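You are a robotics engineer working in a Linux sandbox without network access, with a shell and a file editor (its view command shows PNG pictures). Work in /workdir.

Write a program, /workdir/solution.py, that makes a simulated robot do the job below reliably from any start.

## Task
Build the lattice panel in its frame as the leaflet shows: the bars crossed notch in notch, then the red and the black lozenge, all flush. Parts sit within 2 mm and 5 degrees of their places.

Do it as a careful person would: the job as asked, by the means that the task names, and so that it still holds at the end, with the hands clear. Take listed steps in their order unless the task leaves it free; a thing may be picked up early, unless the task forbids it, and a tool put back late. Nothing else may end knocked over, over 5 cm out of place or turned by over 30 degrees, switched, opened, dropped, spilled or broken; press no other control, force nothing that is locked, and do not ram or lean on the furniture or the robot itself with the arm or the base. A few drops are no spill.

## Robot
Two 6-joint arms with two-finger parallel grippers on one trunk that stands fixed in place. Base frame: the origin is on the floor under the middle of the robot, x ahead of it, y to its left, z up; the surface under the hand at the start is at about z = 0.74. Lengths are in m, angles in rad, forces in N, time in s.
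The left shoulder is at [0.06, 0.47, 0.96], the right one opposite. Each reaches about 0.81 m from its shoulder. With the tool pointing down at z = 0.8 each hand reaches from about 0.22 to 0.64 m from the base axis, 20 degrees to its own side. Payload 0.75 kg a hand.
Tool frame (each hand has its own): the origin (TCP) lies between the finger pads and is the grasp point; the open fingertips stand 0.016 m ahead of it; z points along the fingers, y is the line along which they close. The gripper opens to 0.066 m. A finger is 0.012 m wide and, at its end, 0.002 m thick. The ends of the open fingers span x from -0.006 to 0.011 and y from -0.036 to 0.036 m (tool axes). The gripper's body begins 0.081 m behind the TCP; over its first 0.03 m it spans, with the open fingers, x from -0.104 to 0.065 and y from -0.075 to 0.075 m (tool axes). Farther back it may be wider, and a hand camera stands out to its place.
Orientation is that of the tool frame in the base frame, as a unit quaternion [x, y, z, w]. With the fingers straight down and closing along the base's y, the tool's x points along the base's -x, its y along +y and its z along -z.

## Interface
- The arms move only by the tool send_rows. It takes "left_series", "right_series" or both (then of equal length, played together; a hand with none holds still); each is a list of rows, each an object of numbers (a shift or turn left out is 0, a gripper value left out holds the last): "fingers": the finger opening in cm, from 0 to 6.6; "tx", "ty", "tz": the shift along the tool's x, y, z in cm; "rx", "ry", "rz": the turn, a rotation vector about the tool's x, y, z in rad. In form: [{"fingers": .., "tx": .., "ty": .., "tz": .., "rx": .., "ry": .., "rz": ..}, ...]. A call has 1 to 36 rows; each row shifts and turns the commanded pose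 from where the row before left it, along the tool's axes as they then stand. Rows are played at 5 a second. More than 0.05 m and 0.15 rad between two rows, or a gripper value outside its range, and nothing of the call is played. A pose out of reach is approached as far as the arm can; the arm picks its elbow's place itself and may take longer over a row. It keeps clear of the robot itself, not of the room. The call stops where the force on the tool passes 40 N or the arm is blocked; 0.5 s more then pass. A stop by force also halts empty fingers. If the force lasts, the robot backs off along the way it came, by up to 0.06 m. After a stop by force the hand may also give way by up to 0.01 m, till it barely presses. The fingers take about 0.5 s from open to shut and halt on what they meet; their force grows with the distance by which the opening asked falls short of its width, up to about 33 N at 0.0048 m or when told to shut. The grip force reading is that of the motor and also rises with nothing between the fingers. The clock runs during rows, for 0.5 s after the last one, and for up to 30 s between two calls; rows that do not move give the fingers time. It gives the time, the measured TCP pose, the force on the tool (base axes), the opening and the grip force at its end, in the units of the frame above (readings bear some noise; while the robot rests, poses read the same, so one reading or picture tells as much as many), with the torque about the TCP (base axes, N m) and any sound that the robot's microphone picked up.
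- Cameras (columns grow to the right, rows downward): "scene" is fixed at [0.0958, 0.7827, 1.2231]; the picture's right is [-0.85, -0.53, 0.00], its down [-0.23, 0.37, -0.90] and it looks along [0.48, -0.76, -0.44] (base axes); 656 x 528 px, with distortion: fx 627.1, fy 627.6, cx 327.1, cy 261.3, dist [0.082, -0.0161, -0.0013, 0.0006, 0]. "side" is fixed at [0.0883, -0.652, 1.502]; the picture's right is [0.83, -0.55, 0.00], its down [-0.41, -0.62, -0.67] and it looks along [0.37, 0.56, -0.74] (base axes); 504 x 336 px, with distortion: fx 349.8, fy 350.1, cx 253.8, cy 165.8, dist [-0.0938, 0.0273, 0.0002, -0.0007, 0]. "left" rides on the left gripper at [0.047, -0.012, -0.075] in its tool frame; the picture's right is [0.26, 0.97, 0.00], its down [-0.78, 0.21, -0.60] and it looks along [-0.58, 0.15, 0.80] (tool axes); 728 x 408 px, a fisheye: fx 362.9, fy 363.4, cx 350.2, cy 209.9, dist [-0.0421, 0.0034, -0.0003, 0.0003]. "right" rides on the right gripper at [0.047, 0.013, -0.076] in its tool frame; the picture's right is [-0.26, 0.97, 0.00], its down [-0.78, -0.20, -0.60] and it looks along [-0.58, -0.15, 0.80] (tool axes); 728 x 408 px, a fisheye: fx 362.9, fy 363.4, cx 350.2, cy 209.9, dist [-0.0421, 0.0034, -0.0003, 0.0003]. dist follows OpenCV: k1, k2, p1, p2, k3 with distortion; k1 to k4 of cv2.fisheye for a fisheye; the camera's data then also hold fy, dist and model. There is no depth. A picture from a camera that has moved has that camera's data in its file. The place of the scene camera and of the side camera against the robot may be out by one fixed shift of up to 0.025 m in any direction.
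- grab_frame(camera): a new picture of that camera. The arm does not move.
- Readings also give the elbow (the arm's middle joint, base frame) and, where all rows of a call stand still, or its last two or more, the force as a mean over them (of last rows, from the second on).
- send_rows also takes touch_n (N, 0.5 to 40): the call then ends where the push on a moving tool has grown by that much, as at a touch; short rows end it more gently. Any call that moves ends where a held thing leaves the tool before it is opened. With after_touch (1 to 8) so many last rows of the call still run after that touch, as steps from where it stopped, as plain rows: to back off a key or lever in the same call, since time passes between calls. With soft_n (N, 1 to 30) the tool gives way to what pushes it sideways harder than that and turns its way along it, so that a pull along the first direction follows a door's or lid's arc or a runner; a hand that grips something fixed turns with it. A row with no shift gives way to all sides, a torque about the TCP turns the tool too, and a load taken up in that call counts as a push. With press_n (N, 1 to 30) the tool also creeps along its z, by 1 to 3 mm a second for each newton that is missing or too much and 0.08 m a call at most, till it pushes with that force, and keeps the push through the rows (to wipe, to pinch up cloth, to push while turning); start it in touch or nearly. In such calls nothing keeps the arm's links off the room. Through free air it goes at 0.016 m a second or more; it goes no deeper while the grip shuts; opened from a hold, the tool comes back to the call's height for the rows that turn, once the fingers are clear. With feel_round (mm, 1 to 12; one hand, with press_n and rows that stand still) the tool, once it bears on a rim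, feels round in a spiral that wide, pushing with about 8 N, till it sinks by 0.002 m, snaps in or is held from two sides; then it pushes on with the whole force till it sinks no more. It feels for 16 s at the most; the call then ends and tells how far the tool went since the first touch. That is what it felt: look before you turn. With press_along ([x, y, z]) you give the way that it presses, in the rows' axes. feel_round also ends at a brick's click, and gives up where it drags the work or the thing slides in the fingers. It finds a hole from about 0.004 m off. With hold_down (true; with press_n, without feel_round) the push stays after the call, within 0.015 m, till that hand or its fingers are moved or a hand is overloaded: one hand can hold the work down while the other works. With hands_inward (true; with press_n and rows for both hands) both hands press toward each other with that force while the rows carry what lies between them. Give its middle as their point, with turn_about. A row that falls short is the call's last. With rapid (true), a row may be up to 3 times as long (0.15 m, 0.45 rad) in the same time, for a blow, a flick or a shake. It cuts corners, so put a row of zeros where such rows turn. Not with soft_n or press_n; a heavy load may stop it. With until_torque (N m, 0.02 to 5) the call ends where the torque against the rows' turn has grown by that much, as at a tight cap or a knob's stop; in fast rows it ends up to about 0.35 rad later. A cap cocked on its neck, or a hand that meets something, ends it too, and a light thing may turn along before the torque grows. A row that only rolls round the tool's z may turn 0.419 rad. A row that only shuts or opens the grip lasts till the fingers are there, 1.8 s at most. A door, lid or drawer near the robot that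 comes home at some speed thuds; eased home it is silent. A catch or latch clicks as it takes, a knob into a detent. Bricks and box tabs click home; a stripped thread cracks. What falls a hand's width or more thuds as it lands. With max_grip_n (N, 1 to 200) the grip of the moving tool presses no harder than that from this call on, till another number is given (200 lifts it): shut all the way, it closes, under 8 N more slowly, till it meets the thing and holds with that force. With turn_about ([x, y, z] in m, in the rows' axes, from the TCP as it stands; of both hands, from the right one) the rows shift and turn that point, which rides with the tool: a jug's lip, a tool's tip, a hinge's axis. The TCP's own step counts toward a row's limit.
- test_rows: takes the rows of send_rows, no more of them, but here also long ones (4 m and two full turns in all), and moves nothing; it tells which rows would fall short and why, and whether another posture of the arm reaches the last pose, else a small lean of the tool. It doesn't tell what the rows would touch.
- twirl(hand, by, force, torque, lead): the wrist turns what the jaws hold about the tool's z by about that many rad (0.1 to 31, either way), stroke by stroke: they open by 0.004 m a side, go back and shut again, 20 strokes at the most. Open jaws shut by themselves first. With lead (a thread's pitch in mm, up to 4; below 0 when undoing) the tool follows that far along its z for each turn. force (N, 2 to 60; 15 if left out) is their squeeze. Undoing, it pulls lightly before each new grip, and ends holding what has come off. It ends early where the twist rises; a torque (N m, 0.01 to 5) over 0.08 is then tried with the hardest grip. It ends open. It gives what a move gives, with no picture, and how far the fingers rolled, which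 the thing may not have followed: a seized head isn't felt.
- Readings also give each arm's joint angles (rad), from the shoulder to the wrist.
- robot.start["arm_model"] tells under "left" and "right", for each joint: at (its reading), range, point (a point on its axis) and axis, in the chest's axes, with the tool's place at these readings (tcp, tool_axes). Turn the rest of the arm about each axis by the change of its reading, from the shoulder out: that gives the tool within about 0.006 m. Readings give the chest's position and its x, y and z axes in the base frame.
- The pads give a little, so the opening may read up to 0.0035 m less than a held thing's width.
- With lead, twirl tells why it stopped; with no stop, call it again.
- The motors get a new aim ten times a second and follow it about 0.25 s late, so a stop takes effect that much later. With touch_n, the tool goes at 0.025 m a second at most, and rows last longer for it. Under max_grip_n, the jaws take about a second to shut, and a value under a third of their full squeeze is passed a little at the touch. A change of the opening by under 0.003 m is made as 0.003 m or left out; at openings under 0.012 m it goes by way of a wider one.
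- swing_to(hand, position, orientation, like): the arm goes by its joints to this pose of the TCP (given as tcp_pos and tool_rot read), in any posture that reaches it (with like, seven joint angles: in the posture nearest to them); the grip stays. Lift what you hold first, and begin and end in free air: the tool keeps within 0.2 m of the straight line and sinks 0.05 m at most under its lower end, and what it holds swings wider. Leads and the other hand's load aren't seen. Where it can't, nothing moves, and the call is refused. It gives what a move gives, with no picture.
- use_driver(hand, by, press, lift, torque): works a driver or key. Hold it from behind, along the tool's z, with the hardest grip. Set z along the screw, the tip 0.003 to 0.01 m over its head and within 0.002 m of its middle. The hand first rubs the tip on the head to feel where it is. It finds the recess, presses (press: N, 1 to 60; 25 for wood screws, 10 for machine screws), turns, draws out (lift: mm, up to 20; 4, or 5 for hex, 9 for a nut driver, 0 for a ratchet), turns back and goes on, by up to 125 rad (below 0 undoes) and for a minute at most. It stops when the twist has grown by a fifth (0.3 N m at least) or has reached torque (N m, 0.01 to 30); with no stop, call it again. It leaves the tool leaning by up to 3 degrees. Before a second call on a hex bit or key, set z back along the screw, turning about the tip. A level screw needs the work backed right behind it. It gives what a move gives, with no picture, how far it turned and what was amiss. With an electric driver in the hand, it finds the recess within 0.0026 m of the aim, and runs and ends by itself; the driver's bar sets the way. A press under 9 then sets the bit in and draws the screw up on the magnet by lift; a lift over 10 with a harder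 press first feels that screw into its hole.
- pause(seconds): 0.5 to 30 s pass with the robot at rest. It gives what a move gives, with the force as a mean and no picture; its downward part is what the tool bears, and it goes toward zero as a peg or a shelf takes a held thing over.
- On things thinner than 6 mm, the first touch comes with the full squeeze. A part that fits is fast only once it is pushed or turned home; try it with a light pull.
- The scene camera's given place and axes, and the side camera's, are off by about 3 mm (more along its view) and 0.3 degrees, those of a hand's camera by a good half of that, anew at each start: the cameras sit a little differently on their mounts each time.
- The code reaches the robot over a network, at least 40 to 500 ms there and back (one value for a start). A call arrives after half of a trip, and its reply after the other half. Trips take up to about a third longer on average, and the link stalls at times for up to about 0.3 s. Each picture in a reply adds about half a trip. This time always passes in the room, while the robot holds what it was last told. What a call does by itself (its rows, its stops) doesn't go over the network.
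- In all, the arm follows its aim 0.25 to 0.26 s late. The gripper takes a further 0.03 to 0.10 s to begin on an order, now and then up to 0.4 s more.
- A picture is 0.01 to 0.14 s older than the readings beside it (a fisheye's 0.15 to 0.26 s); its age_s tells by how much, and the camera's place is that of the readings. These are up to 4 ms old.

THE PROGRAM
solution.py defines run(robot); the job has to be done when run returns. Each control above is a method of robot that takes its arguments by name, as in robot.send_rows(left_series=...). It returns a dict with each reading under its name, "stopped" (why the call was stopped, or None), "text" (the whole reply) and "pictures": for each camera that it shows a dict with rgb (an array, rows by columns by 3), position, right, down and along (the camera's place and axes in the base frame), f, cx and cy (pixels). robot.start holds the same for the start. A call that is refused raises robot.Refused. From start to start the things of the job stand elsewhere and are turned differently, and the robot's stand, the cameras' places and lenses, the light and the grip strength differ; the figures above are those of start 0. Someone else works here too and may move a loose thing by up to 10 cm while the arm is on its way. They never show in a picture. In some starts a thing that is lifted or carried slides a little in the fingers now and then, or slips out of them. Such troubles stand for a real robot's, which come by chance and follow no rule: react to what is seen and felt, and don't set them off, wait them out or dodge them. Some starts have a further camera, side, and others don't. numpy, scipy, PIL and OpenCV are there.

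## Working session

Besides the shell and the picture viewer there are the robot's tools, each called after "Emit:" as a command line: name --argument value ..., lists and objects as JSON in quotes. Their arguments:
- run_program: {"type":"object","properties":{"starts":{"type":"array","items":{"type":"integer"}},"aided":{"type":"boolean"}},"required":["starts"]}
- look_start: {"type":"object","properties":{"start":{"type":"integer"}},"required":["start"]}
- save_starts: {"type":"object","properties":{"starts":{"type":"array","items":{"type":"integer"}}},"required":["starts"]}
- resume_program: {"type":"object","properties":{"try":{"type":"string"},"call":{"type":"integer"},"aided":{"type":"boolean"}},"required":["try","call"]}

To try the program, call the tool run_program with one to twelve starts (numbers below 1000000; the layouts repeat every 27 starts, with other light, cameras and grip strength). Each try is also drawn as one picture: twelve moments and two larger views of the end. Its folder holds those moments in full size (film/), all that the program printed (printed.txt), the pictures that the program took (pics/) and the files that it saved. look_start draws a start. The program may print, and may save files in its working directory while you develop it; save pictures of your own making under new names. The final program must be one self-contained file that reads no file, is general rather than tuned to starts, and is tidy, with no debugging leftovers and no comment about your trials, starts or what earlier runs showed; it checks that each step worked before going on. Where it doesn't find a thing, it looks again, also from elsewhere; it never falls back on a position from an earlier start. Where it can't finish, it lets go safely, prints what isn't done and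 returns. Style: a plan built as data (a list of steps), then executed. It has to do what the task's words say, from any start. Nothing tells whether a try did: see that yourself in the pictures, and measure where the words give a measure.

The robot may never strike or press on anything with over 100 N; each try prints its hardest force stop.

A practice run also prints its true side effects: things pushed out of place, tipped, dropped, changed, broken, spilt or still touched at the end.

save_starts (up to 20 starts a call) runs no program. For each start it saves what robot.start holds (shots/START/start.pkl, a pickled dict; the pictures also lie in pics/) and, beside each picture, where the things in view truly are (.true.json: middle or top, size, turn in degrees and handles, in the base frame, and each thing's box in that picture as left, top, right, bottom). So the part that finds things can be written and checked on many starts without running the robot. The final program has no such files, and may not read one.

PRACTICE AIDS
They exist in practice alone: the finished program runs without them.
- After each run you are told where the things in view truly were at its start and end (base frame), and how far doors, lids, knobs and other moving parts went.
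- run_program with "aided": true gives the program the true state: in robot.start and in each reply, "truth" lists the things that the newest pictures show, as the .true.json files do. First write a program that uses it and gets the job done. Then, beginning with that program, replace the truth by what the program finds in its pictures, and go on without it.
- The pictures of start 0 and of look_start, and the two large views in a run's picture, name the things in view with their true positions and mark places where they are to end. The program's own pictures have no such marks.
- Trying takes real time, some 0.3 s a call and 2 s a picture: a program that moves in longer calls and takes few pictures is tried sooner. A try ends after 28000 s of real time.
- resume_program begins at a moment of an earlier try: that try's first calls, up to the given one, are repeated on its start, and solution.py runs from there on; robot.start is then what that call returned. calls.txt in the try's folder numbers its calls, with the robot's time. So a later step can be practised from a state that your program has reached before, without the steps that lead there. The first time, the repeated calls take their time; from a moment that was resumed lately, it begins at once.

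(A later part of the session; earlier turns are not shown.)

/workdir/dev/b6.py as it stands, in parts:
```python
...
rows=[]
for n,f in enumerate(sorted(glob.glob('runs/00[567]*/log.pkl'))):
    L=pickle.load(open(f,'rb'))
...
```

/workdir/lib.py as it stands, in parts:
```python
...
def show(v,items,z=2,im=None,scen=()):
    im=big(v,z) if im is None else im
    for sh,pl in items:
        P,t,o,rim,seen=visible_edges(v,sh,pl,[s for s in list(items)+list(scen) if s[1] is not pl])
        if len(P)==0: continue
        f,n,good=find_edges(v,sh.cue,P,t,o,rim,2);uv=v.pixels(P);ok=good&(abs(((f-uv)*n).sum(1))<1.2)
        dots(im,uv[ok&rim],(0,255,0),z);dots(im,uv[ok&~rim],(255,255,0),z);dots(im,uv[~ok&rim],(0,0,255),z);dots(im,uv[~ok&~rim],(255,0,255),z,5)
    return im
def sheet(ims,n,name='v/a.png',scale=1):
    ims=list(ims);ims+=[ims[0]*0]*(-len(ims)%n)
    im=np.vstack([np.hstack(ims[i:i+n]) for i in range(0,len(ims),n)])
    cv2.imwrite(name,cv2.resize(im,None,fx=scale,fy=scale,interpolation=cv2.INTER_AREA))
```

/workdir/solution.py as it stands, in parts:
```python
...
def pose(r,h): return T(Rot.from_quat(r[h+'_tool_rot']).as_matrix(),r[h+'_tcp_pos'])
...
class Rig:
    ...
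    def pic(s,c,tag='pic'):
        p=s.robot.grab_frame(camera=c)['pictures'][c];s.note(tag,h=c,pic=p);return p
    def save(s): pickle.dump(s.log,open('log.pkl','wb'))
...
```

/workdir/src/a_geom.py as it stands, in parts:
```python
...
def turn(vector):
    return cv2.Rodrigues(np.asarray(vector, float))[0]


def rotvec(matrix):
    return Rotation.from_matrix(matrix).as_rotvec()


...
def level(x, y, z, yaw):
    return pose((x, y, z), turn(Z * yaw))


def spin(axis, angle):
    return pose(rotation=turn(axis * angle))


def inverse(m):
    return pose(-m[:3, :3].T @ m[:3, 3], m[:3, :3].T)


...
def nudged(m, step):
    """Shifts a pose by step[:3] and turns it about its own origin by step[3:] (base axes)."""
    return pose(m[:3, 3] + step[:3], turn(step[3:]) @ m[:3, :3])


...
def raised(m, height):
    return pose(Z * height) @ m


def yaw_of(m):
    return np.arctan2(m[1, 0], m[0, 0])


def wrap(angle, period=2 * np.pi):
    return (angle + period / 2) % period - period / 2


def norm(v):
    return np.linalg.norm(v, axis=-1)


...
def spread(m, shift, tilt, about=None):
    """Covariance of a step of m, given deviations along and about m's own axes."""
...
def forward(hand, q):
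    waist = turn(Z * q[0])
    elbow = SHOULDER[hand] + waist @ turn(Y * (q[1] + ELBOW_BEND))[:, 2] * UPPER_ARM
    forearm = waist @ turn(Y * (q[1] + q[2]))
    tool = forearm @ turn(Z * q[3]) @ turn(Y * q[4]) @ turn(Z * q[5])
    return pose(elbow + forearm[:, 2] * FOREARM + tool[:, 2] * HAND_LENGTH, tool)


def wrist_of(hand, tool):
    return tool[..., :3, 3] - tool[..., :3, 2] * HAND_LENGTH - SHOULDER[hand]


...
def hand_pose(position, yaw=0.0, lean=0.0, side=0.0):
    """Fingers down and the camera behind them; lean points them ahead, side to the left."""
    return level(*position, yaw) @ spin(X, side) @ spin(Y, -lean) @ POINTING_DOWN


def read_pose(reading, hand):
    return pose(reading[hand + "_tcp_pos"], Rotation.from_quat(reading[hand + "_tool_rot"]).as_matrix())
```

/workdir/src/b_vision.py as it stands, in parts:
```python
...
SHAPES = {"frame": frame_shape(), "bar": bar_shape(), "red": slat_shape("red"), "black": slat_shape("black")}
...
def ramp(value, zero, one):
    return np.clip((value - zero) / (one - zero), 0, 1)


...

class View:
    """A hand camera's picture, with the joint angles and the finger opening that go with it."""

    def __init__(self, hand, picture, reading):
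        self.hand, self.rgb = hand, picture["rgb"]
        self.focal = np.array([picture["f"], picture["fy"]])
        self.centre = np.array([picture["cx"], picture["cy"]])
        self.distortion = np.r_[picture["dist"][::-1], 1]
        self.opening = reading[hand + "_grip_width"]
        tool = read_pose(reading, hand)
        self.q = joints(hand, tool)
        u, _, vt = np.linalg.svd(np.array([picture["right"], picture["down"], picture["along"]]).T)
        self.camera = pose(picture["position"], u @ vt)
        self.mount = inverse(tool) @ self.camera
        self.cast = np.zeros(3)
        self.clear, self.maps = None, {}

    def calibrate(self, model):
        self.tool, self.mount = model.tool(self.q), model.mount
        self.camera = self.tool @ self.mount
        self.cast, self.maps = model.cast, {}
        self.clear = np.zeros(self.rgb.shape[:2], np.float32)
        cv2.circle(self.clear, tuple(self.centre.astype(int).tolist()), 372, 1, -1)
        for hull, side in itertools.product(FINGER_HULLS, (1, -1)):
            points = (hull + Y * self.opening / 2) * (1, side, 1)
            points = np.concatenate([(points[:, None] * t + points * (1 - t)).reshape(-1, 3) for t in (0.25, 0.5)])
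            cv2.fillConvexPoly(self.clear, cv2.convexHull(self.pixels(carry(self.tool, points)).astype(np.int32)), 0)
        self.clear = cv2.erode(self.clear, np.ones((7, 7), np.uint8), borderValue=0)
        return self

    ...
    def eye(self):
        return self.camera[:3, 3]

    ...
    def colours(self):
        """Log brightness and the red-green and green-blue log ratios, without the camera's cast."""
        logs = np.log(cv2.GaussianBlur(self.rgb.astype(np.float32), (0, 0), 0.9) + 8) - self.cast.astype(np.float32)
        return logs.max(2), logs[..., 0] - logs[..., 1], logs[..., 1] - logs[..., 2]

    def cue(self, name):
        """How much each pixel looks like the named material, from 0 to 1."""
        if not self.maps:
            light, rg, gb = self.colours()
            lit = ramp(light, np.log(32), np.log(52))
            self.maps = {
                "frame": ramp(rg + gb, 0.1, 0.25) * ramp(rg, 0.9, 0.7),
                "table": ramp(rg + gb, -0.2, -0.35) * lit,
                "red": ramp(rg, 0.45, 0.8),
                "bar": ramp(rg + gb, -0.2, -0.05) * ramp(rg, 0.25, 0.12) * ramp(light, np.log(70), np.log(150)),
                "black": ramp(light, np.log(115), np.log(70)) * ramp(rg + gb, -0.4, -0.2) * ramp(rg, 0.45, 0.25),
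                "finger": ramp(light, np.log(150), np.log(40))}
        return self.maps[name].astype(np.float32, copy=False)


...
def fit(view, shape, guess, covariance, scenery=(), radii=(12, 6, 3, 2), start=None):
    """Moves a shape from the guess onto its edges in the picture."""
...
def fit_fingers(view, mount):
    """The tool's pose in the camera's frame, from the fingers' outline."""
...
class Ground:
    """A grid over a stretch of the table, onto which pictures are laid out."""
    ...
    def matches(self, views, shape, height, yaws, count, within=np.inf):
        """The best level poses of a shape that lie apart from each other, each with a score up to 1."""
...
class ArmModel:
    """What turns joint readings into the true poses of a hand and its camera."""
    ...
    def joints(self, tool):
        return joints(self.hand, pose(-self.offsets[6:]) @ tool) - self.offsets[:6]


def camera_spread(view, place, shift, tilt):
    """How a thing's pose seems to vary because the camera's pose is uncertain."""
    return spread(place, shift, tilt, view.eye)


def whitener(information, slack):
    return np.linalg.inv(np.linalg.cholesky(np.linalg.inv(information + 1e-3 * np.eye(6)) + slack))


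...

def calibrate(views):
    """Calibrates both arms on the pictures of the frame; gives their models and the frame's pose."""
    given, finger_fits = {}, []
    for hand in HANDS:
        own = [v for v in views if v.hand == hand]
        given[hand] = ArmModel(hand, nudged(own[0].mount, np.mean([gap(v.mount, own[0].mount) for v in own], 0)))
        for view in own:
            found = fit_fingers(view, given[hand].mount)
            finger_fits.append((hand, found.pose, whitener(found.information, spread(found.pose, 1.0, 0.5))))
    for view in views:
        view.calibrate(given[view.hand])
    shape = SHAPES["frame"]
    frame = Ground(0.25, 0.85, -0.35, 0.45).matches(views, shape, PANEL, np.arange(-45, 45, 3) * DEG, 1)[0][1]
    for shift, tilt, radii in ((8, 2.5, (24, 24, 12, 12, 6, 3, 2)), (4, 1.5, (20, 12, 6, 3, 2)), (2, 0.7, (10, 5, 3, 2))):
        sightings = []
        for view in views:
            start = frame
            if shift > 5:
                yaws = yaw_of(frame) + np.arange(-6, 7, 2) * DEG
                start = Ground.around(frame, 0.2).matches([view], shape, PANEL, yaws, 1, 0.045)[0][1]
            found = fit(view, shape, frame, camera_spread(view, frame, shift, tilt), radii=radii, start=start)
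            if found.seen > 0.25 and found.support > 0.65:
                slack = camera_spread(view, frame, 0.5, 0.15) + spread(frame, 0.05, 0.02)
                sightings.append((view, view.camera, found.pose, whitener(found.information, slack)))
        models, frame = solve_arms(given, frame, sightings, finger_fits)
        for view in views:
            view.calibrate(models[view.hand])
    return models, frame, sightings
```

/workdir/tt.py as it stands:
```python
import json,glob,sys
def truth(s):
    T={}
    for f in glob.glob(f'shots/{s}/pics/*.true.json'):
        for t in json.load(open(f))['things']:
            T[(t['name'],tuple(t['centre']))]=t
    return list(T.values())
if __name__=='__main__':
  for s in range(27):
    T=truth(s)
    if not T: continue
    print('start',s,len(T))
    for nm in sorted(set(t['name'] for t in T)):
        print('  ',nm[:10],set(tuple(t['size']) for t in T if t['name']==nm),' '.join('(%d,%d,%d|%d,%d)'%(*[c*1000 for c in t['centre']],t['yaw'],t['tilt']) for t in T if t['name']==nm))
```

```bash
cd /workdir; python3 - <<'E'
s=open('src/b_vision.py').read()
s=s.replace('''    def __init__(self, hand, picture, reading):
        self.hand, self.rgb = hand, picture["rgb"]''','''    def __init__(self, hand, picture, opening, given_mount):
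        self.hand, self.rgb, self.opening = hand, picture["rgb"], opening''')
a=s.index('        self.opening = reading[hand');b=s.index('    def calibrate(self, model)')
s=s[:a]+'''        self.camera = camera_pose(picture)
        self.q = joints(hand, self.camera @ inverse(given_mount))
        self.tool = self.clear = self.cast = self.maps = None

'''+s[b:]
s=s.replace('''        self.tool, self.mount = model.tool(self.q), model.mount
        self.camera = self.tool @ self.mount
''','''        self.tool = model.tool(self.q)
        self.camera = self.tool @ model.mount
''')
s=s.replace('''class View:''','''def camera_pose(picture):
    u, _, vt = np.linalg.svd(np.array([picture["right"], picture["down"], picture["along"]]).T)
    return pose(picture["position"], u @ vt)


class View:''')
s=s.replace('''def calibrate(views):
    """Calibrates both arms on the pictures of the frame; gives their models and the frame's pose."""
    given, finger_fits = {}, []
    for hand in HANDS:
        own = [v for v in views if v.hand == hand]
        given[hand] = ArmModel(hand, nudged(own[0].mount, np.mean([gap(v.mount, own[0].mount) for v in own], 0)))
        for view in own:
            found = fit_fingers(view, given[hand].mount)
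            finger_fits.append((hand, found.pose, whitener(found.information, spread(found.pose, 1.0, 0.5))))
    for view in views:
        view.calibrate(given[view.hand])
    shape = SHAPES["frame"]
    frame = Ground(0.25, 0.85, -0.35, 0.45).matches(views, shape, PANEL, np.arange(-45, 45, 3) * DEG, 1)[0][1]
''','''def colour_cast(views):
    """A camera's tint, as log gains of red, green and blue, judged by the table's blue."""
    samples = []
    for view in views:
        light, rg, gb = view.colours()
        blue = (rg + gb < -0.15) & (light > np.log(80)) & (view.clear > 0)
        samples.append(np.c_[rg[blue], gb[blue]][::20])
    rg, gb = np.median(np.concatenate(samples), 0)
    return np.array([rg + 0.11, 0, -gb - 0.20]).clip(-0.12, 0.12)


def find_frame(views):
    return Ground(0.2, 0.85, -0.35, 0.45).matches(views, SHAPES["frame"], PANEL, np.arange(-45, 45, 3) * DEG, 1)[0]


def calibrate(views, given):
    """Calibrates both arms on their pictures of the frame; gives their models and the frame's pose."""
    finger_fits = []
    for view in views:
        found = fit_fingers(view.calibrate(given[view.hand]), given[view.hand].mount)
        finger_fits.append((view.hand, found.pose, whitener(found.information, spread(found.pose, 1.0, 0.5))))
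        view.calibrate(given[view.hand])
    shape, frame = SHAPES["frame"], find_frame(views)[1]
''')
s=s.replace('"table": ramp(rg + gb, -0.2, -0.35) * lit','"table": ramp(rg + gb, -0.06, -0.16) * lit')
s=s.replace('"bar": ramp(rg + gb, -0.2, -0.05)','"bar": ramp(rg + gb, -0.15, -0.03)')
s=s.replace('ramp(rg + gb, -0.4, -0.2) * ramp(rg, 0.45, 0.25)','ramp(rg + gb, -0.32, -0.17) * ramp(rg, 0.45, 0.25)')
open('src/b_vision.py','w').write(s)
E
cat > src/c_arm.py <<'E'

# ---------------------------------------------------------------- moving the arms

JOINT_LOW = np.array([-3.0, -1.7, 0.57, -2.9, 0.25, -2.92])
JOINT_HIGH = np.array([3.0, 1.19, 3.0, 2.9, 2.15, 2.92])
REACH = 0.5945
OPEN = 66 * MM


def reachable(hand, tool):
    if norm(wrist_of(hand, tool)) > REACH:
        return False
    q = joints(hand, tool)
    return bool(np.all((q > JOINT_LOW) & (q < JOINT_HIGH)))


def within_reach(hand, tool):
    """The pose itself, or the nearest one towards the shoulder that the wrist gets to."""
    w = wrist_of(hand, tool)
    level_reach = np.sqrt((REACH - MM) ** 2 - w[2] ** 2)
    return pose(np.r_[w[:2] * min(0, level_reach / norm(w[:2]) - 1), 0]) @ tool


def between(a, b, count):
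    step = gap(b, a)
    return [nudged(a, step * k / count) for k in range(1, count + 1)]


def as_row(a, b):
    step = inverse(a) @ b
    return dict(zip(("tx", "ty", "tz", "rx", "ry", "rz"), np.r_[step[:3, 3] * 100, rotvec(step[:3, :3])].tolist()))


class Arm:
    """One arm. Its joints sag and stick, so every command leads the wanted angle by that much."""

    def __init__(self, robot, hand):
        self.robot, self.hand = robot, hand
        self.take(robot.start)
        self.aim = read_pose(robot.start, hand)
        self.given_mount = inverse(self.aim) @ camera_pose(robot.start["pictures"][hand])
        self.model = ArmModel(hand, self.given_mount)
        self.lead_error = np.zeros((2, 6))
        self.held = None

    def take(self, reading):
        self.q = joints(self.hand, read_pose(reading, self.hand))
        self.opening = reading[self.hand + "_grip_width"]
        self.stopped = reading["stopped"]

    @property
    def tool(self):
        return self.model.tool(self.q)

    def look(self):
        picture = self.robot.grab_frame(camera=self.hand)["pictures"][self.hand]
        view = View(self.hand, picture, self.opening, self.given_mount).calibrate(self.model)
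        self.q = view.q
        return view

    def leads(self, q):
        """The command's lead on each joint while its angle falls, and while it rises."""
        out = norm(wrist_of(self.hand, forward(self.hand, q))[:2])
        droop = [np.cross(axis, forward(self.hand, q)[:3, 2])[2] * 14 for axis in
                 (forward(self.hand, q * (1, 1, 1, 0, 0, 0))[:3, 2], forward(self.hand, q * (1, 1, 1, 1, 0, 0))[:3, 1])]
        middle = np.array([0, -8.5 - 25 * out, -7.5, *droop, 0])
        half = np.array([3.5, 1.5 + 25 * out, 12, 4.5, 6, 5.5])
        return np.array([middle - half, middle + half]) * 1e-3 + self.lead_error

    def jump(self, target):
        """Swings by the joints to a pose, which also sets the commanded pose anew."""
        q = self.model.joints(target)
        self.aim = forward(self.hand, q + self.leads(q).mean(0))
        self.take(self.robot.swing_to(hand=self.hand, position=self.aim[:3, 3].tolist(),
                                      orientation=Rotation.from_matrix(self.aim[:3, :3]).as_quat().tolist()))

    def follow(self, path, fingers=None, free=False):
        """Runs through true tool poses, one a row. In free air, it learns the leads from where it ends."""
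        first = q = self.q
        lead = joints(self.hand, self.aim) - q
        rows = []
        for target in path:
            wanted = self.model.joints(target)
            lead = np.clip(lead + 12 * (wanted - q), *self.leads(wanted))
            before, q = q, wanted
            aim = forward(self.hand, q + lead)
            step = gap(aim, self.aim)
            for stage in between(self.aim, aim, 1 + int(max(norm(step[:3]) / 0.048, norm(step[3:]) / 0.145))):
                rows.append(as_row(self.aim, stage))
                self.aim = stage
        self.send(rows + [{}], fingers)
        note("follow", hand=self.hand, first=first, before=before, wanted=q, lead=lead, got=self.q, edges=self.leads(q), free=free, n=len(rows), target=path[-1], tool=self.tool)  # dbg

    def send(self, rows, fingers=None):
        if fingers is not None:
            rows[0]["fingers"] = fingers * 100
        for k in range(0, len(rows), 36):
            self.take(self.robot.send_rows(**{self.hand + "_series": rows[k:k + 36]}))
            if self.stopped:
                print("STOPPED", self.stopped)  # dbg
                break

    def set_fingers(self, opening):
        self.send([{}], opening)

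    def glide(self, target, step=8 * MM, fingers=None):
        """A short straight move that slows down towards its end."""
        start = self.tool
        change = gap(target, start)
        count = 1 + int(1.5 * max(norm(change[:3]), norm(change[3:]) * 0.12) / step)
        self.follow([nudged(start, change * np.sin(np.pi / 2 * k / count)) for k in range(1, count + 1)], fingers, True)

    def route(self, start, target):
        """Poses from start to target: the wrist on a straight line, the hand turning as its joints allow."""
        qa, qb = self.model.joints(start), self.model.joints(target)
        span = max(norm(target[:3, 3] - start[:3, 3]) / 0.042, np.abs(qb - qa).max() / 0.14, norm(gap(target, start)[3:]) / 0.13)
        count = 2 + int(span * 1.15)
        pace = np.minimum(np.minimum(np.arange(count) + 0.7, np.arange(count)[::-1] + 0.3), 2)
        path = []
        for t in np.cumsum(pace) / pace.sum():
            rotation = self.model.tool(qa + (qb - qa) * t)[:3, :3]
            path.append(within_reach(self.hand, pose(start[:3, 3] + (target[:3, 3] - start[:3, 3]) * t, rotation)))
        return path[:-1] + [target]

    def travel(self, target, height=0.0, fingers=None):
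        """Goes up to the height, across, and down to the target."""
        start = self.tool
        up, over = (within_reach(self.hand, raised(m, max(0.0, height - m[2, 3]))) for m in (start, target))
        path = [m for a, b in ((start, up), (up, over), (over, target)) if norm(gap(a, b)) > 2 * MM for m in self.route(a, b)]
        self.follow(path[:-1] + [target], fingers, True)

E
cat > dev/wrap.py <<'E'

NOTES=[];CALLS=[]
def note(tag,**k): NOTES.append(dict(tag=tag,call=len(CALLS),**k))
class Recorder:
    def __init__(s,robot): s.r=robot;s.start=robot.start;s.Refused=robot.Refused
    def __getattr__(s,name):
        def f(**k):
            try: out=getattr(s.r,name)(**k)
            except s.Refused as e:
                CALLS.append(dict(name=name,args=k,refused=str(e)));raise
            CALLS.append(dict(name=name,args=k,out={a:b for a,b in out.items() if a not in('pictures','truth')},pics={c:{a:b for a,b in p.items() if a!='rgb'} for c,p in (out.get('pictures') or {}).items()}))
            if len(CALLS)%100==0: dump(s)
            return out
        return f
def dump(s):
    import pickle
    pickle.dump(dict(start={a:b for a,b in s.start.items() if a!='pictures'},pics={c:{a:b for a,b in p.items() if a!='rgb'} for c,p in s.start['pictures'].items()},calls=CALLS,notes=NOTES),open('log.pkl','wb'))
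_run=run
def run(robot):
    import time,traceback;t=time.time();r=Recorder(robot)
    try: _run(r)
    except Exception: print(traceback.format_exc()[-900:])
    dump(r);print('real %.0f cpu %.0f calls %d'%(time.time()-t,time.process_time(),len(CALLS)))
E
cat > build.sh <<'E'
#!/bin/bash
# build.sh [main.py] : dev build;  build.sh final : tidy build
cd /workdir
if [ "$1" = final ]; then cat src/[a-z]_*.py | grep -v '# dbg$' > solution.py
elif [ -n "$1" ]; then cat src/[a-y]_*.py $1 dev/wrap.py > solution.py
else cat src/[a-z]_*.py dev/wrap.py > solution.py; fi
python3 -c "compile(open('solution.py').read(),'s','exec')"; wc -l solution.py
E
chmod +x build.sh
cat > src/d_survey.py <<'E'

# ---------------------------------------------------------------- surveying the table

SIDE = {"left": 1, "right": -1}
TABLE_VIEWS = [(0.28, 0.40, 1.06, 0, -5), (0.43, 0.42, 1.06, 0, 0), (0.56, 0.40, 1.04, 0, 15),
               (0.50, 0.14, 1.05, 0, 10), (0.40, 0.10, 1.06, 0, 0), (0.27, 0.12, 1.06, 0, -5)]
FRAME_VIEWS = [(-0.14, 0.02, 0.94, 45, 0), (-0.10, 0.03, 0.97, 0, 15), (-0.10, 0.10, 0.93, -45, 0), (-0.05, 0.16, 0.97, -90, 0)]


def resting_pose(hand):
    return hand_pose((0.25, 0.42 * SIDE[hand], 1.06))


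def take_views(arm, spots, origin=(0, 0)):
    views, side = [], SIDE[arm.hand]
    for x, y, z, yaw, lean in spots:
        arm.travel(within_reach(arm.hand, hand_pose((origin[0] + x, origin[1] + y * side, z), yaw * side * DEG, lean * DEG)), fingers=OPEN)
        views.append(arm.look())
    return views

E
cat > dev/x1.py <<'E'
TIP=np.array([3.4,0,15.5])*MM
def grip_pose(offset,height,lean): return hand_pose((offset,0,height),0,lean)@pose(-TIP)
def survey(robot):
    arms={h:Arm(robot,h) for h in HANDS};V=[]
    for h in ('right','left'): arms[h].jump(resting_pose(h))
    for h in HANDS:
        a=arms[h];own=take_views(a,TABLE_VIEWS);a.model.cast=colour_cast(own);V+=[v.calibrate(a.model) for v in own]
        V+=take_views(a,FRAME_VIEWS,find_frame(V)[1][:2,3]);a.travel(resting_pose(h))
    M,F,S=calibrate(V,{h:arms[h].model for h in HANDS})
    for h in HANDS: arms[h].model=M[h]
    note('cal',models={h:vars(M[h]) for h in M},frame=F)
    print('cal',len(S),np.round(F[:2,3]*1e3),round(yaw_of(F)/DEG,1))
    return arms,F,V
def lying(p): return spread(p,(6,6,1.5),(.3,.3,3))
def mm(g): return ' '.join('%.1f'%x for x in np.r_[g[:3]*1e3,g[3:]/DEG])
def run(robot):
    arms,F,V=survey(robot);a=arms['left'];B=SHAPES['bar'];FS=SHAPES['frame']
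    bars=[p for s,p in Ground(.2,.9,-.1,.7).matches(V,B,.764,np.arange(-90,90,2)*DEG,6)];bars.sort(key=lambda p:p[1,3])
    del V
    ups=[p for p in bars[:3]];downs=bars[3:]
    slots=[(-PITCH,0,-90),(0,0,-90),(PITCH,0,-90),(0,PITCH,0),(0,0,0),(0,-PITCH,0)];done=[]
    for k,(p,(sx,sy,syaw)) in enumerate(zip(bars,slots)):
        p=level(*p[:2,3],.756,yaw_of(p));S=level(sx,sy,-.010,syaw*DEG);flip=spin(X,np.pi*(k>2))
        for lean in (0,8,15,22,30):
            G=grip_pose(-.029,.002,lean*DEG)
            if reachable('left',F@S@pose(-X*.0-Z*.005)@G) and reachable('left',p@G): break
        a.travel(p@pose((-.058,0,.08))@grip_pose(-.029,0,0),.84,OPEN);v=a.look()
        f=fit(v,B,p@flip,lying(p));p=f.pose@flip;note('bar',pose=f.pose,shape='bar')
        a.travel(raised(p@G,.02),fingers=.024);a.glide(raised(p@G,.012));v=a.look()
        f2=fit(v,B,f.pose,spread(p,(.5,1.5,.7),(.2,.2,.3)));note('bar',pose=f2.pose,shape='bar')
        p=f2.pose@flip;a.glide(p@G,4*MM);H=inverse(a.tool)@p;a.set_fingers(0)
        print(k,'lean',lean,'look %.2f %.2f'%(f.support,f2.support),mm(gap(f2.pose,f.pose)),'w',a.opening)
        H=inverse(G)@pose((G@H)[:3,3]*(1,0,1))@flip
        a.glide(raised(a.tool,.03));a.look()
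        a.travel(raised(F@S@flip@inverse(H),.10),.86)
        scen=lambda:[(B,F@d) for d in done]
        for h in (.10,.05,.026):
            a.glide(raised(F@S@flip@inverse(H),h),15*MM);v=a.look()
            fh=fit(v,B,v.tool@H,spread(v.tool@H,(.3,.5,.3),(1,.3,.6)),radii=(6,3,2));H=inverse(v.tool)@fh.pose;note('held',pose=fh.pose,shape='bar')
            ff=fit(v,FS,F,camera_spread(v,F,1.5 if h>.09 else .4,.2 if h>.09 else .1),scen()+[(B,fh.pose)]);note('frame',pose=ff.pose,shape='frame')
            print('   h',h,'%.2f %.2f'%(fh.support,ff.support),'dF',mm(gap(ff.pose,F)),'H',mm(gap(G@H@flip,np.eye(4))));F=ff.pose
        rel=lambda:mm(gap(inverse(F@S)@a.tool@H@flip,np.eye(4)))
        at=lambda x,y,z,pitch=0,yaw=0:F@S@pose(np.array([x,y,z])*MM,turn(np.array([0,pitch,yaw])*DEG))@flip@inverse(H)
        for i in range(2): a.glide(at(0,0,23),3*MM);print('   hover',rel())
        a.follow([at(0,0,z) for z in np.linspace(22,12,6)]);print('   down',rel());a.look()
        for i in range(3):
            if (inverse(F@S)@a.tool@H)[2,3]<.016: break
            a.follow([at(1.0*np.sin(t*.7+i),2*np.sin(t*1.0),10-4*i,0,.6*np.sin(t*.45)) for t in range(14)]+[at(0,0,10-4*i)]);print('   wiggle',rel())
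        a.follow([at(0,0,z) for z in np.linspace(10,-15,8)]);print('   press',rel());a.look()
        a.glide(a.tool);a.set_fingers(.02);a.glide(raised(a.tool,.04));a.glide(raised(a.tool,.05),.02,OPEN);v=a.look()
        done.append(S@flip);ff=fit(v,FS,F,camera_spread(v,F,1,.2)+spread(F,(5,5,.01),(.01,.01,2)),scen());print('   after',mm(gap(ff.pose,F)));F=ff.pose;note('frame',pose=F,shape='frame')
    a.travel(resting_pose('left'))
E
cat >> lib.py <<'E'
def note(*a,**k): pass
class Run:
    def __init__(s,pat):
        s.dir=sorted(glob.glob(f'/workdir/runs/{pat}'))[-1];d=pickle.load(open(s.dir+'/log.pkl','rb'));s.__dict__.update(d)
        s.given={h:inverse(read_pose(s.start,h))@camera_pose(s.pics[h]) for h in HANDS}
        c=[n for n in s.notes if n['tag']=='cal'];s.models={h:ArmModel(**c[-1]['models'][h]) if c else ArmModel(h,s.given[h]) for h in HANDS}
        s.shots=[i+1 for i,c in enumerate(s.calls) if c['name']=='grab_frame']
    def picture(s,n):
        c=s.calls[n-1];h=c['args']['camera'];return dict(c['pics'][h],rgb=cv2.imread(f'{s.dir}/pics/{n:03d}_{h}.png')[...,::-1].copy())
    def view(s,n):
        h=s.calls[n-1]['args']['camera'];w=[c['out'][h+'_grip_width'] for c in s.calls[:n] if h+'_grip_width' in c.get('out',{})]
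        return View(h,s.picture(n),w[-1],s.given[h]).calibrate(s.models[h])
    def drawn(s,n,z=1):
        im=show(s.view(n),[(SHAPES[k['shape']],k['pose']) for k in s.notes if k['call']==n and 'shape' in k],z)
        cv2.putText(im,str(n),(5,20),0,.7,(0,255,255),2);return im
E
./build.sh dev/x1.py
```

```text
767 solution.py
```

Emit:
run_program --starts '[22,20,3]' --aided true

```text
start 22: the program ran to its end; ended at 284 s after 207 calls; force stops 0; side effects: none; picture: runs/009_start22/film.png
truly, at the start (base frame, m): lattice frame middle [0.468, 0.164, 0.752], turned -90.0 degrees; notched lattice bar middle [0.562, 0.527, 0.756], turned -3.0 degrees; notched lattice bar middle [0.56, 0.493, 0.756], turned -3.0 degrees; notched lattice bar middle [0.558, 0.459, 0.756], turned -3.0 degrees; notched lattice bar middle [0.556, 0.425, 0.756], turned -3.0 degrees; notched lattice bar middle [0.554, 0.391, 0.756], turned -3.0 degrees; notched lattice bar middle [0.552, 0.357, 0.756], turned -3.0 degrees; red lacquered slat middle [0.62, -0.069, 0.749], turned -115.0 degrees; red lacquered slat middle [0.37, -0.329, 0.749], turned 20.0 degrees; red lacquered slat middle [0.294, 0.043, 0.749], turned 65.0 degrees; red lacquered slat middle [0.316, -0.14, 0.749], turned -16.0 degrees; black lacquered slat middle [0.421, 0.0, 0.749], turned 169.0 degrees; black lacquered slat middle [0.318, -0.287, 0.749], turned 2.0 degrees; black lacquered slat middle [0.629, -0.322, 0.749], turned 56.0 degrees; black lacquered slat middle [0.443, -0.274, 0.743], turned 179.0 degrees; black lacquered slat middle [0.639, -0.183, 0.749], turned 111.0 degrees
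truly, at the end (base frame, m): 
5 -0.1 -0.1 0.0
   press 1.3 0.7 -2.3 0.5 -0.1 -0.1
   after 0.8 -1.0 -0.4 0.1 0.1 0.0
1 lean 0 look 1.00 0.82 0.0 0.1 0.6 -0.2 -0.0 0.0 w 0.0072
   h 0.1 0.80 0.99 dF 0.4 -0.3 0.0 -0.1 0.0 0.0 H 1.1 0.3 1.7 0.2 0.0 -0.1
   h 0.05 0.80 0.90 dF -0.3 0.3 0.3 0.1 0.1 -0.0 H 1.1 0.4 1.7 0.4 0.1 -0.1
   h 0.026 0.85 0.92 dF 0.2 0.2 -0.0 0.0 -0.0 0.0 H 1.1 0.3 1.7 0.4 0.1 -0.0
   hover 0.4 1.9 23.6 0.3 -0.0 0.3
   hover 1.2 -0.8 22.5 0.0 0.1 -0.3
   down -0.0 -1.2 10.5 -0.2 -0.1 0.3
   press 1.1 -0.1 -2.1 0.3 -0.0 -0.4
   after 0.0 -0.4 -0.6 -0.0 0.1 -0.1
2 lean 0 look 0.95 0.77 0.1 0.2 0.5 -0.2 -0.0 0.0 w 0.0069
   h 0.1 0.63 0.85 dF 0.0 0.0 0.2 -0.1 0.0 0.0 H 0.0 0.2 1.0 0.7 0.0 -0.3
   h 0.05 0.81 0.92 dF 0.0 0.1 -0.0 0.0 0.0 -0.0 H 0.1 0.3 1.0 0.7 0.0 -0.2
   h 0.026 0.91 0.95 dF 0.1 0.0 0.0 -0.0 -0.0 -0.0 H 0.2 0.2 1.0 0.7 0.1 -0.2
   hover -0.3 -0.2 21.4 -0.5 0.2 0.2
   hover -0.6 0.3 21.6 -0.2 0.2 -0.4
   down 1.0 -0.9 10.5 -0.2 -0.1 -0.0
   press 0.6 0.1 -1.5 0.0 0.1 -0.0
   after -0.1 -0.5 -0.1 -0.0 -0.0 -0.0
3 lean 0 look 0.94 0.84 0.0 0.4 0.1 -0.1 0.0 -0.0 w 0.0069
   h 0.1 0.88 0.98 dF -0.6 -0.1 0.3 -0.0 0.0 0.1 H -4.2 0.1 -1.2 -1.2 0.0 -0.4
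   h 0.05 0.91 0.98 dF 0.1 0.3 -0.1 0.1 -0.0 0.0 H -4.2 0.2 -1.2 -1.1 0.0 -0.2
   h 0.026 0.89 0.97 dF 0.2 -0.2 0.2 -0.0 -0.0 0.0 H -4.2 0.2 -1.2 -1.4 -0.0 -0.3
   hover 3.8 -2.0 24.2 -0.5 -0.5 0.1
   hover -0.5 1.9 21.0 0.3 0.1 0.3
   down -0.1 0.2 10.6 -0.1 -0.0 -0.2
   press 2.0 0.0 -3.1 -0.1 -0.6 -0.2
   after 0.1 -0.7 -0.4 0.1 0.0 -0.0
4 lean 0 look 0.81 0.85 -0.0 0.1 0.2 -0.2 0.0 -0.0 w 0.0069
   h 0.1 0.87 0.98 dF -0.2 0.3 0.3 0.0 -0.0 0.0 H -3.3 0.2 -0.6 -0.6 -0.0 -0.2
   h 0.05 0.87 0.96 dF 0.0 0.2 -0.0 0.0 -0.0 0.0 H -3.3 0.2 -0.7 -0.3 -0.0 -0.1
   h 0.026 0.92 0.94 dF 0.1 -0.0 0.0 -0.0 -0.0 0.0 H -3.3 0.2 -0.7 -0.6 -0.0 -0.2
   hover 1.8 -0.9 22.4 0.1 0.1 -0.1
   hover -0.6 0.9 20.0 0.1 -0.0 -0.0
   down 0.8 0.6 9.3 -0.2 -0.0 -0.3
   press 2.5 -0.2 -2.7 -0.1 -0.6 -0.3
   after -0.1 -0.4 -0.2 0.0 0.0 0.0
5 lean 0 look 0.87 0.83 0.1 0.3 0.4 -0.2 -0.0 -0.0 w 0.0069
   h 0.1 0.88 0.97 dF 0.1 0.0 -0.2 0.0 -0.0 0.0 H -3.7 0.2 -0.4 -0.5 -0.0 -0.2
   h 0.05 0.91 0.97 dF 0.1 0.3 0.2 0.1 -0.0 0.0 H -3.7 0.2 -0.4 -0.9 -0.0 -0.3
   h 0.026 0.97 0.97 dF 0.0 0.1 -0.0 0.0 -0.0 -0.0 H -3.7 0.2 -0.4 -1.0 -0.0 -0.2
   hover 2.0 -0.8 23.9 -0.1 -0.4 -0.2
   hover -2.0 1.7 20.4 0.4 0.4 0.0
   down 1.3 0.5 10.2 -0.3 0.2 -0.3
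   press 1.6 0.0 -1.6 0.0 -0.6 -0.2
   after -0.3 -0.3 0.0 -0.1 -0.0 -0.1
real 508 cpu 15 calls 207

start 20: the program ran to its end; ended at 324 s after 207 calls; force stops 0; side effects: none; picture: runs/009_start20/film.png
truly, at the start (base frame, m): lattice frame middle [0.472, 0.095, 0.752], turned -91.0 degrees; notched lattice bar middle [0.509, 0.489, 0.756], turned -20.0 degrees; notched lattice bar middle [0.498, 0.457, 0.756], turned -20.0 degrees; notched lattice bar middle [0.486, 0.425, 0.756], turned -20.0 degrees; notched lattice bar middle [0.475, 0.393, 0.756], turned -20.0 degrees; notched lattice bar middle [0.463, 0.361, 0.756], turned -20.0 degrees; notched lattice bar middle [0.451, 0.329, 0.756], turned -20.0 degrees; red lacquered slat middle [0.408, -0.149, 0.755], turned 0.0 degrees; red lacquered slat middle [0.491, -0.07, 0.743], turned 170.0 degrees; red lacquered slat middle [0.667, -0.199, 0.749], turned -104.0 degrees; red lacquered slat middle [0.286, -0.297, 0.749], turned -67.0 degrees; black lacquered slat middle [0.307, -0.177, 0.749], turned -109.0 degrees; black lacquered slat middle [0.528, -0.352, 0.749], turned -27.0 degrees; black lacquered slat middle [0.308, -0.017, 0.749], turned -76.0 degrees; black lacquered slat middle [0.625, -0.09, 0.749], turned 66.0 degrees; black lacquered slat middle [0.512, -0.115, 0.755], turned 0.0 degrees
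truly, at the end (base frame, m): 
2 -0.2
   press 2.5 -0.3 -6.3 0.6 -0.3 -0.1
   after 0.1 -0.5 0.2 0.0 -0.1 0.0
1 lean 0 look 0.90 0.72 -0.1 -0.3 0.5 -0.1 0.1 0.0 w 0.007
   h 0.1 0.82 0.98 dF 0.0 -0.2 -0.4 -0.1 0.0 0.0 H 2.0 0.3 0.5 0.3 -0.0 -0.1
   h 0.05 0.82 0.89 dF -0.0 0.1 0.0 0.0 -0.0 -0.0 H 1.9 0.3 0.5 0.2 -0.1 -0.1
   h 0.026 0.78 0.90 dF 0.1 -0.0 -0.2 -0.0 -0.0 -0.0 H 1.8 0.3 0.4 0.5 -0.1 -0.1
   hover 0.5 -0.0 23.8 0.3 0.0 0.1
   hover 1.0 0.7 23.7 0.3 0.0 0.1
   down -0.2 -1.0 12.2 -0.0 -0.2 -0.1
   press 0.5 0.4 -2.1 0.6 -0.1 -0.2
   after 0.0 -0.3 0.3 -0.0 0.0 -0.0
2 lean 0 look 0.80 0.78 -0.2 -0.3 0.2 -0.1 0.0 -0.1 w 0.0068
   h 0.1 0.88 0.86 dF 0.7 -0.0 -0.1 -0.1 0.0 0.0 H -3.0 0.1 -3.0 -0.1 0.0 -0.3
   h 0.05 0.85 0.86 dF -0.2 -0.1 -0.3 -0.0 0.0 0.0 H -3.0 0.1 -3.0 -0.2 0.1 -0.3
   h 0.026 0.73 0.78 dF -0.0 0.1 0.1 -0.0 0.0 -0.0 H -3.0 0.2 -3.0 0.4 0.0 -0.1
   hover 0.4 0.4 24.2 0.0 0.1 0.0
   hover -1.8 -1.3 20.0 -0.4 0.2 -0.1
   down 0.9 -1.7 11.1 0.3 0.1 -0.0
   press 0.9 -0.1 -3.3 0.1 -0.3 -0.0
   after -0.0 -0.2 0.2 -0.0 0.0 -0.0
3 lean 0 look 0.96 0.76 -0.2 -0.6 0.3 -0.1 0.0 -0.0 w 0.007
   h 0.1 0.67 1.00 dF -0.4 0.3 -0.2 0.0 0.1 0.1 H 2.0 0.2 0.3 0.1 -0.0 -0.4
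   h 0.05 0.77 0.99 dF 0.0 0.1 -0.2 0.0 0.0 -0.0 H 2.0 0.2 0.3 0.0 -0.0 -0.3
   h 0.026 0.80 0.98 dF 0.0 0.1 0.1 0.0 -0.0 -0.0 H 2.0 0.2 0.2 -0.0 -0.1 -0.3
   hover 1.2 -1.1 25.9 -0.3 -0.3 0.2
   hover -1.0 1.5 21.3 0.4 -0.0 -0.4
   down -0.3 0.6 13.8 -0.1 -0.1 0.3
   press -0.0 -0.3 -1.2 -0.4 -0.3 -0.2
   after -0.2 -0.6 0.3 0.0 -0.0 -0.1
4 lean 0 look 0.92 0.77 0.1 -0.0 0.4 -0.1 0.0 -0.0 w 0.007
   h 0.1 0.86 0.98 dF -0.1 0.2 -0.3 0.1 0.0 0.1 H -3.1 0.1 -2.8 -0.5 -0.0 -0.3
   h 0.05 0.65 0.96 dF 0.1 0.2 0.0 0.0 -0.0 0.0 H -3.1 0.1 -2.8 -0.9 -0.0 -0.4
   h 0.026 0.78 0.96 dF 0.1 -0.0 0.2 0.0 -0.0 -0.0 H -3.1 0.1 -2.8 -1.0 -0.0 -0.3
   hover 1.8 -1.5 25.6 -0.1 -0.5 0.1
   hover -0.4 0.9 21.2 0.1 0.1 0.1
   down -2.6 0.4 13.7 0.2 -0.1 -0.5
   press 1.0 -1.2 10.0 -0.8 -0.6 0.2
   after -0.4 1.1 0.2 0.0 0.1 0.1
5 lean 0 look 0.77 0.81 0.1 -0.0 0.4 -0.2 0.0 -0.1 w 0.007
   h 0.1 0.82 0.98 dF 0.3 -0.0 -0.2 0.0 -0.0 0.0 H -3.4 0.0 -3.4 -0.7 0.0 -0.3
   h 0.05 0.82 0.97 dF -0.2 -0.2 -0.1 -0.0 0.0 0.0 H -3.4 -0.1 -3.4 -1.5 0.0 -0.4
   h 0.026 0.86 0.94 dF 0.1 0.1 0.1 0.0 -0.0 0.0 H -3.4 -0.2 -3.5 -1.6 -0.0 -0.5
   hover -0.8 1.2 18.4 0.3 -0.0 -0.4
   hover 0.6 0.3 24.6 -0.1 0.1 0.0
   down -0.5 1.3 11.5 0.0 -0.1 0.2
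   press 0.4 -0.2 -4.7 -0.4 -0.2 -0.2
   after -0.1 -0.1 0.2 0.0 -0.0 -0.0
real 577 cpu 14 calls 207

start 3: the program ran to its end; ended at 395 s after 213 calls; force stops 3, the hardest at 54 N; side effects: none; picture: runs/009_start3/film.png
truly, at the start (base frame, m): lattice frame middle [0.491, 0.094, 0.752], turned -89.0 degrees; notched lattice bar middle [0.434, 0.455, 0.756], turned 2.0 degrees; notched lattice bar middle [0.435, 0.421, 0.756], turned 2.0 degrees; notched lattice bar middle [0.436, 0.387, 0.756], turned 2.0 degrees; notched lattice bar middle [0.437, 0.353, 0.756], turned 2.0 degrees; notched lattice bar middle [0.438, 0.319, 0.756], turned 2.0 degrees; notched lattice bar middle [0.439, 0.285, 0.756], turned 2.0 degrees; red lacquered slat middle [0.3, -0.276, 0.749], turned 84.0 degrees; red lacquered slat middle [0.637, -0.317, 0.749], turned 178.0 degrees; red lacquered slat middle [0.512, -0.183, 0.755], turned 0.0 degrees; red lacquered slat middle [0.707, -0.211, 0.749], turned -48.0 degrees; black lacquered slat middle [0.523, -0.384, 0.749], turned -45.0 degrees; black lacquered slat middle [0.308, -0.157, 0.749], turned -71.0 degrees; black lacquered slat middle [0.573, -0.064, 0.749], turned 172.0 degrees; black lacquered slat middle [0.408, -0.285, 0.755], turned 0.0 degrees; black lacquered slat middle [0.512, -0.115, 0.755], turned 0.0 degrees
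truly, at the end (base frame, m): lattice frame middle [0.49, 0.095, 0.752], turned -88.0 degrees; notched lattice bar middle [0.435, 0.454, 0.756], turned 2.0 degrees; notched lattice bar middle [0.436, 0.42, 0.756], turned 2.0 degrees; notched lattice bar middle [0.495, 0.153, 0.768], turned 1.0 degrees; notched lattice bar middle [0.548, 0.096, 0.754], turned -88.0 degrees; notched lattice bar middle [0.49, 0.095, 0.754], turned -88.0 degrees; notched lattice bar middle [0.431, 0.093, 0.754], turned -88.0 degrees; red lacquered slat middle [0.3, -0.276, 0.749], turned 84.0 degrees; red lacquered slat middle [0.637, -0.317, 0.749], turned 178.0 degrees; red lacquered slat middle [0.512, -0.183, 0.755], turned 0.0 degrees; red lacquered slat middle [0.707, -0.211, 0.749], turned -48.0 degrees; black lacquered slat middle [0.523, -0.384, 0.749], turned -45.0 degrees; black lacquered slat middle [0.308, -0.157, 0.749], turned -71.0 degrees; black lacquered slat middle [0.573, -0.064, 0.749], turned 172.0 degrees; black lacquered slat middle [0.408, -0.285, 0.755], turned 0.0 degrees; black lacquered slat middle [0.512, -0.115, 0.755], turned 0.0 degrees
-0.0 H -6.0 -0.0 -2.9 1.6 -0.1 -0.2
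   h 0.026 0.95 0.84 dF -0.0 -0.1 0.0 -0.0 0.0 0.0 H -6.1 -0.0 -2.9 2.0 -0.1 -0.1
   hover 0.4 0.4 23.7 0.1 0.1 0.0
   hover 0.9 0.6 24.3 0.0 -0.4 0.1
   down -0.7 -0.5 8.5 -0.2 0.6 -0.1
   press 0.2 0.6 -3.2 -0.3 -0.4 0.0
   after 0.9 -1.1 0.1 -0.0 0.1 0.1
STOPPED stopped in row 3 (left hand): the force on the tool passed its limit at 54 N (the readings are from after the stop); the commanded pose is now the measured one
STOPPED stopped in row 3 (left hand): the force on the tool passed its limit at 49 N (the readings are from after the stop); the commanded pose is now the measured one
3 lean 0 look 0.83 0.51 0.0 -0.1 -0.3 -0.0 -0.0 -0.1 w 0.0068
   h 0.1 0.84 0.84 dF -0.0 3.8 -0.1 0.3 -0.0 0.1 H -1.3 -0.1 16.9 0.0 -0.1 -0.0
   h 0.05 0.79 0.80 dF 0.1 0.0 0.2 0.0 -0.0 0.0 H -1.3 -0.0 16.9 -0.0 -0.1 0.0
   h 0.026 0.19 0.75 dF 0.0 -0.0 -0.1 -0.0 0.0 0.0 H -1.3 0.0 16.8 -0.4 -0.1 0.1
   hover 5.4 -3.3 12.4 0.5 -0.7 -0.1
   hover 5.6 -3.8 12.1 0.7 -0.6 -0.7
   down 6.1 -3.4 5.4 0.4 -0.7 -0.5
STOPPED stopped in row 5 (left hand): the force on the tool passed its limit at 40 N (the readings are from after the stop); the commanded pose is now the measured one
   press 7.0 -4.5 5.4 -0.0 -0.7 -1.0
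   after -2.6 -0.3 -0.1 -0.0 0.1 0.1
4 lean 0 look 1.00 0.60 0.0 -0.2 0.0 -0.0 -0.0 0.0 w 0.0
   h 0.1 0.03 0.97 dF -0.2 0.1 0.0 0.0 -0.0 -0.0 H -7.2 -0.1 -23.5 0.0 -0.0 0.1
   h 0.05 0.00 0.99 dF -0.0 0.1 0.1 0.0 -0.0 -0.0 H -7.2 -0.1 -23.5 0.1 -0.0 0.1
   h 0.026 0.00 0.98 dF 0.2 0.2 0.3 0.0 -0.0 -0.0 H -7.2 -0.1 -23.5 0.0 -0.0 0.0
   hover 1.5 -0.5 41.8 0.7 -0.4 -0.3
   hover 1.1 -0.7 41.2 1.0 -0.0 -1.1
   down 2.2 -1.7 31.2 0.6 -0.3 -0.6
   wiggle 1.1 -3.3 29.2 0.4 0.0 -0.6
   wiggle 1.5 -3.5 27.9 0.4 -0.3 -0.8
   wiggle 3.2 -2.8 23.4 0.3 -0.2 -0.2
   press 1.5 -1.8 4.5 0.5 -0.1 -1.1
   after -0.4 -0.6 -0.1 -0.0 0.0 0.2
5 lean 8 look 1.00 0.66 0.0 -0.3 0.1 -0.1 0.0 0.0 w 0.0
   h 0.1 0.08 0.98 dF -0.6 0.5 -0.3 0.0 0.0 -0.0 H -7.9 -0.1 -23.8 -0.1 -0.0 0.0
   h 0.05 0.11 0.95 dF 0.4 -0.3 0.3 0.0 -0.0 -0.1 H -7.9 -0.2 -23.8 0.0 -0.0 0.2
   h 0.026 0.14 0.96 dF -0.0 0.1 0.1 0.0 0.0 -0.0 H -7.9 -0.4 -23.8 0.0 -0.0 0.3
   hover -1.7 -0.3 38.1 0.4 -0.0 -0.8
   hover -0.8 -0.4 39.4 0.4 -0.0 -0.5
   down 0.6 0.8 28.1 0.6 -0.4 -0.7
   wiggle 0.8 -3.2 30.5 0.5 -0.8 -0.9
   wiggle -0.6 -1.6 24.9 0.5 -0.6 -1.1
   wiggle 2.8 -1.0 23.0 0.4 -0.8 -0.5
   press 1.8 1.7 2.5 0.8 -0.4 -0.6
   after -0.6 0.6 -0.3 -0.0 0.0 0.1
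real 638 cpu 14 calls 213
```

```bash
cd /workdir; cat > dev/c1.py <<'E'
from lib import *
R=Run(sys.argv[1]);S=R.shots[20:]
sheet([R.drawn(S[int(i)]) for i in sys.argv[2:]],3,scale=.85)
E
./r dev/c1.py 009_start22 0 1 3 5 7 8 36 37 39 41 43 44
./r - <<'E'
from lib import *
R=Run('009_start3')
i=[k for k,c in enumerate(R.calls) if c['out'].get('stopped')][0]
for n in R.notes:
    if n['tag']=='follow' and i-4<=n['call']<=i+2: print(n['call'],n['n'],n['target'][:3,3]*1e3,n['tool'][:3,3]*1e3,n['wanted'],n['lead']*1e3,R.calls[n['call']-1]['out']['left_wrist_force'])
print(R.calls[i]['args'])
E
```

```text
124 4 [557.42 110.29 857.66] [556.97 110.93 818.97] [-0.56  1.21  0.2  -0.19  1.71  0.98] [  0.21 -39.9  -19.5   -7.01   5.66  -5.5 ] [4.0, -1.7, -1.2]
126 20 [358.45 383.08 851.5 ] [356.2  383.72 814.2 ] [-0.26  0.09  2.22 -0.05  0.87 -0.29] [  3.5  -25.44   4.5    4.1   -5.56  -5.5 ] [3.8, -1.1, -1.5]
128 4 [416.86 382.18 792.55] [417.48 383.38 756.41] [-0.22  0.38  2.03 -0.04  0.76 -0.25] [  3.5   -7.   -19.5   -4.78   6.46   5.5 ] [-2.0, 0.0, 2.1]
129 6 [416.86 382.18 784.55] [417.7  383.57 755.51] [-0.22  0.4   2.04 -0.04  0.74 -0.25] [  3.5  -28.31   4.5   -4.77   6.46   5.5 ] [-2.7, 1.1, 3.9]
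{'left_series': [{'tx': 0.45242776009459806, 'ty': 0.38493756252663824, 'tz': 2.5657864624673565, 'rx': -0.017533040186023724, 'ry': 0.013730718509566014, 'rz': -0.0064623840585000215}, {'tx': 0.05875586316756998, 'ty': -0.0446979104588463, 'tz': -0.6680957759338191, 'rx': 0.005167603816682372, 'ry': -0.0037059670239631697, 'rz': 0.0017744047140483908}, {'tx': 0.048139783255551905, 'ty': -0.04156153597899559, 'tz': -0.5737955322589916, 'rx': 0.004438623612552976, 'ry': -0.0031829972500799345, 'rz': 0.0015403312156662358}, {'tx': 0.03541301260256979, 'ty': -0.03397161393303705, 'tz': -0.4403309274987999, 'rx': 0.003406107731992694, 'ry': -0.0024428169150657987, 'rz': 0.0011923765635632375}, {'tx': 0.021526592488957386, 'ty': -0.022352632196714906, 'tz': -0.2768160320547497, 'rx': 0.0021411167016751947, 'ry': -0.001535815252942768, 'rz': 0.0007542059359769259}, {'tx': 0.007185716429947142, 'ty': -0.007836359057727948, 'tz': -0.09441738796084342, 'rx': 0.0007302686758308893, 'ry': -0.0005238737969288291, 'rz': 0.00025806646237660585}, {}]}[ WARN:0@0.326] global loadsave.cpp:275 findDecoder imread_('/workdir/runs/009_start22/pics/046_left.png'): can't open/read file: check file path/integrity
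Traceback (most recent call last):
  File "/workdir/dev/c1.py", line 3, in <module>
    sheet([R.drawn(S[int(i)]) for i in sys.argv[2:]],3,scale=.85)
           ~~~~~~~^^^^^^^^^^^
  File "/workdir/lib.py", line 36, in drawn
    im=show(s.view(n),[(SHAPES[k['shape']],k['pose']) for k in s.notes if k['call']==n and 'shape' in k],z)
            ~~~~~~^^^
  File "/workdir/lib.py", line 34, in view
    return View(h,s.picture(n),w[-1],s.given[h]).calibrate(s.models[h])
                  ~~~~~~~~~^^^
  File "/workdir/lib.py", line 31, in picture
    c=s.calls[n-1];h=c['args']['camera'];return dict(c['pics'][h],rgb=cv2.imread(f'{s.dir}/pics/{n:03d}_{h}.png')[...,::-1].copy())
                                                                      ~~~~~~~~~~~~~~~~~~~~~~~~~~~~~~~~~~~~~~~~~~~^^^^^^^^^^
TypeError: 'NoneType' object is not subscriptable
```

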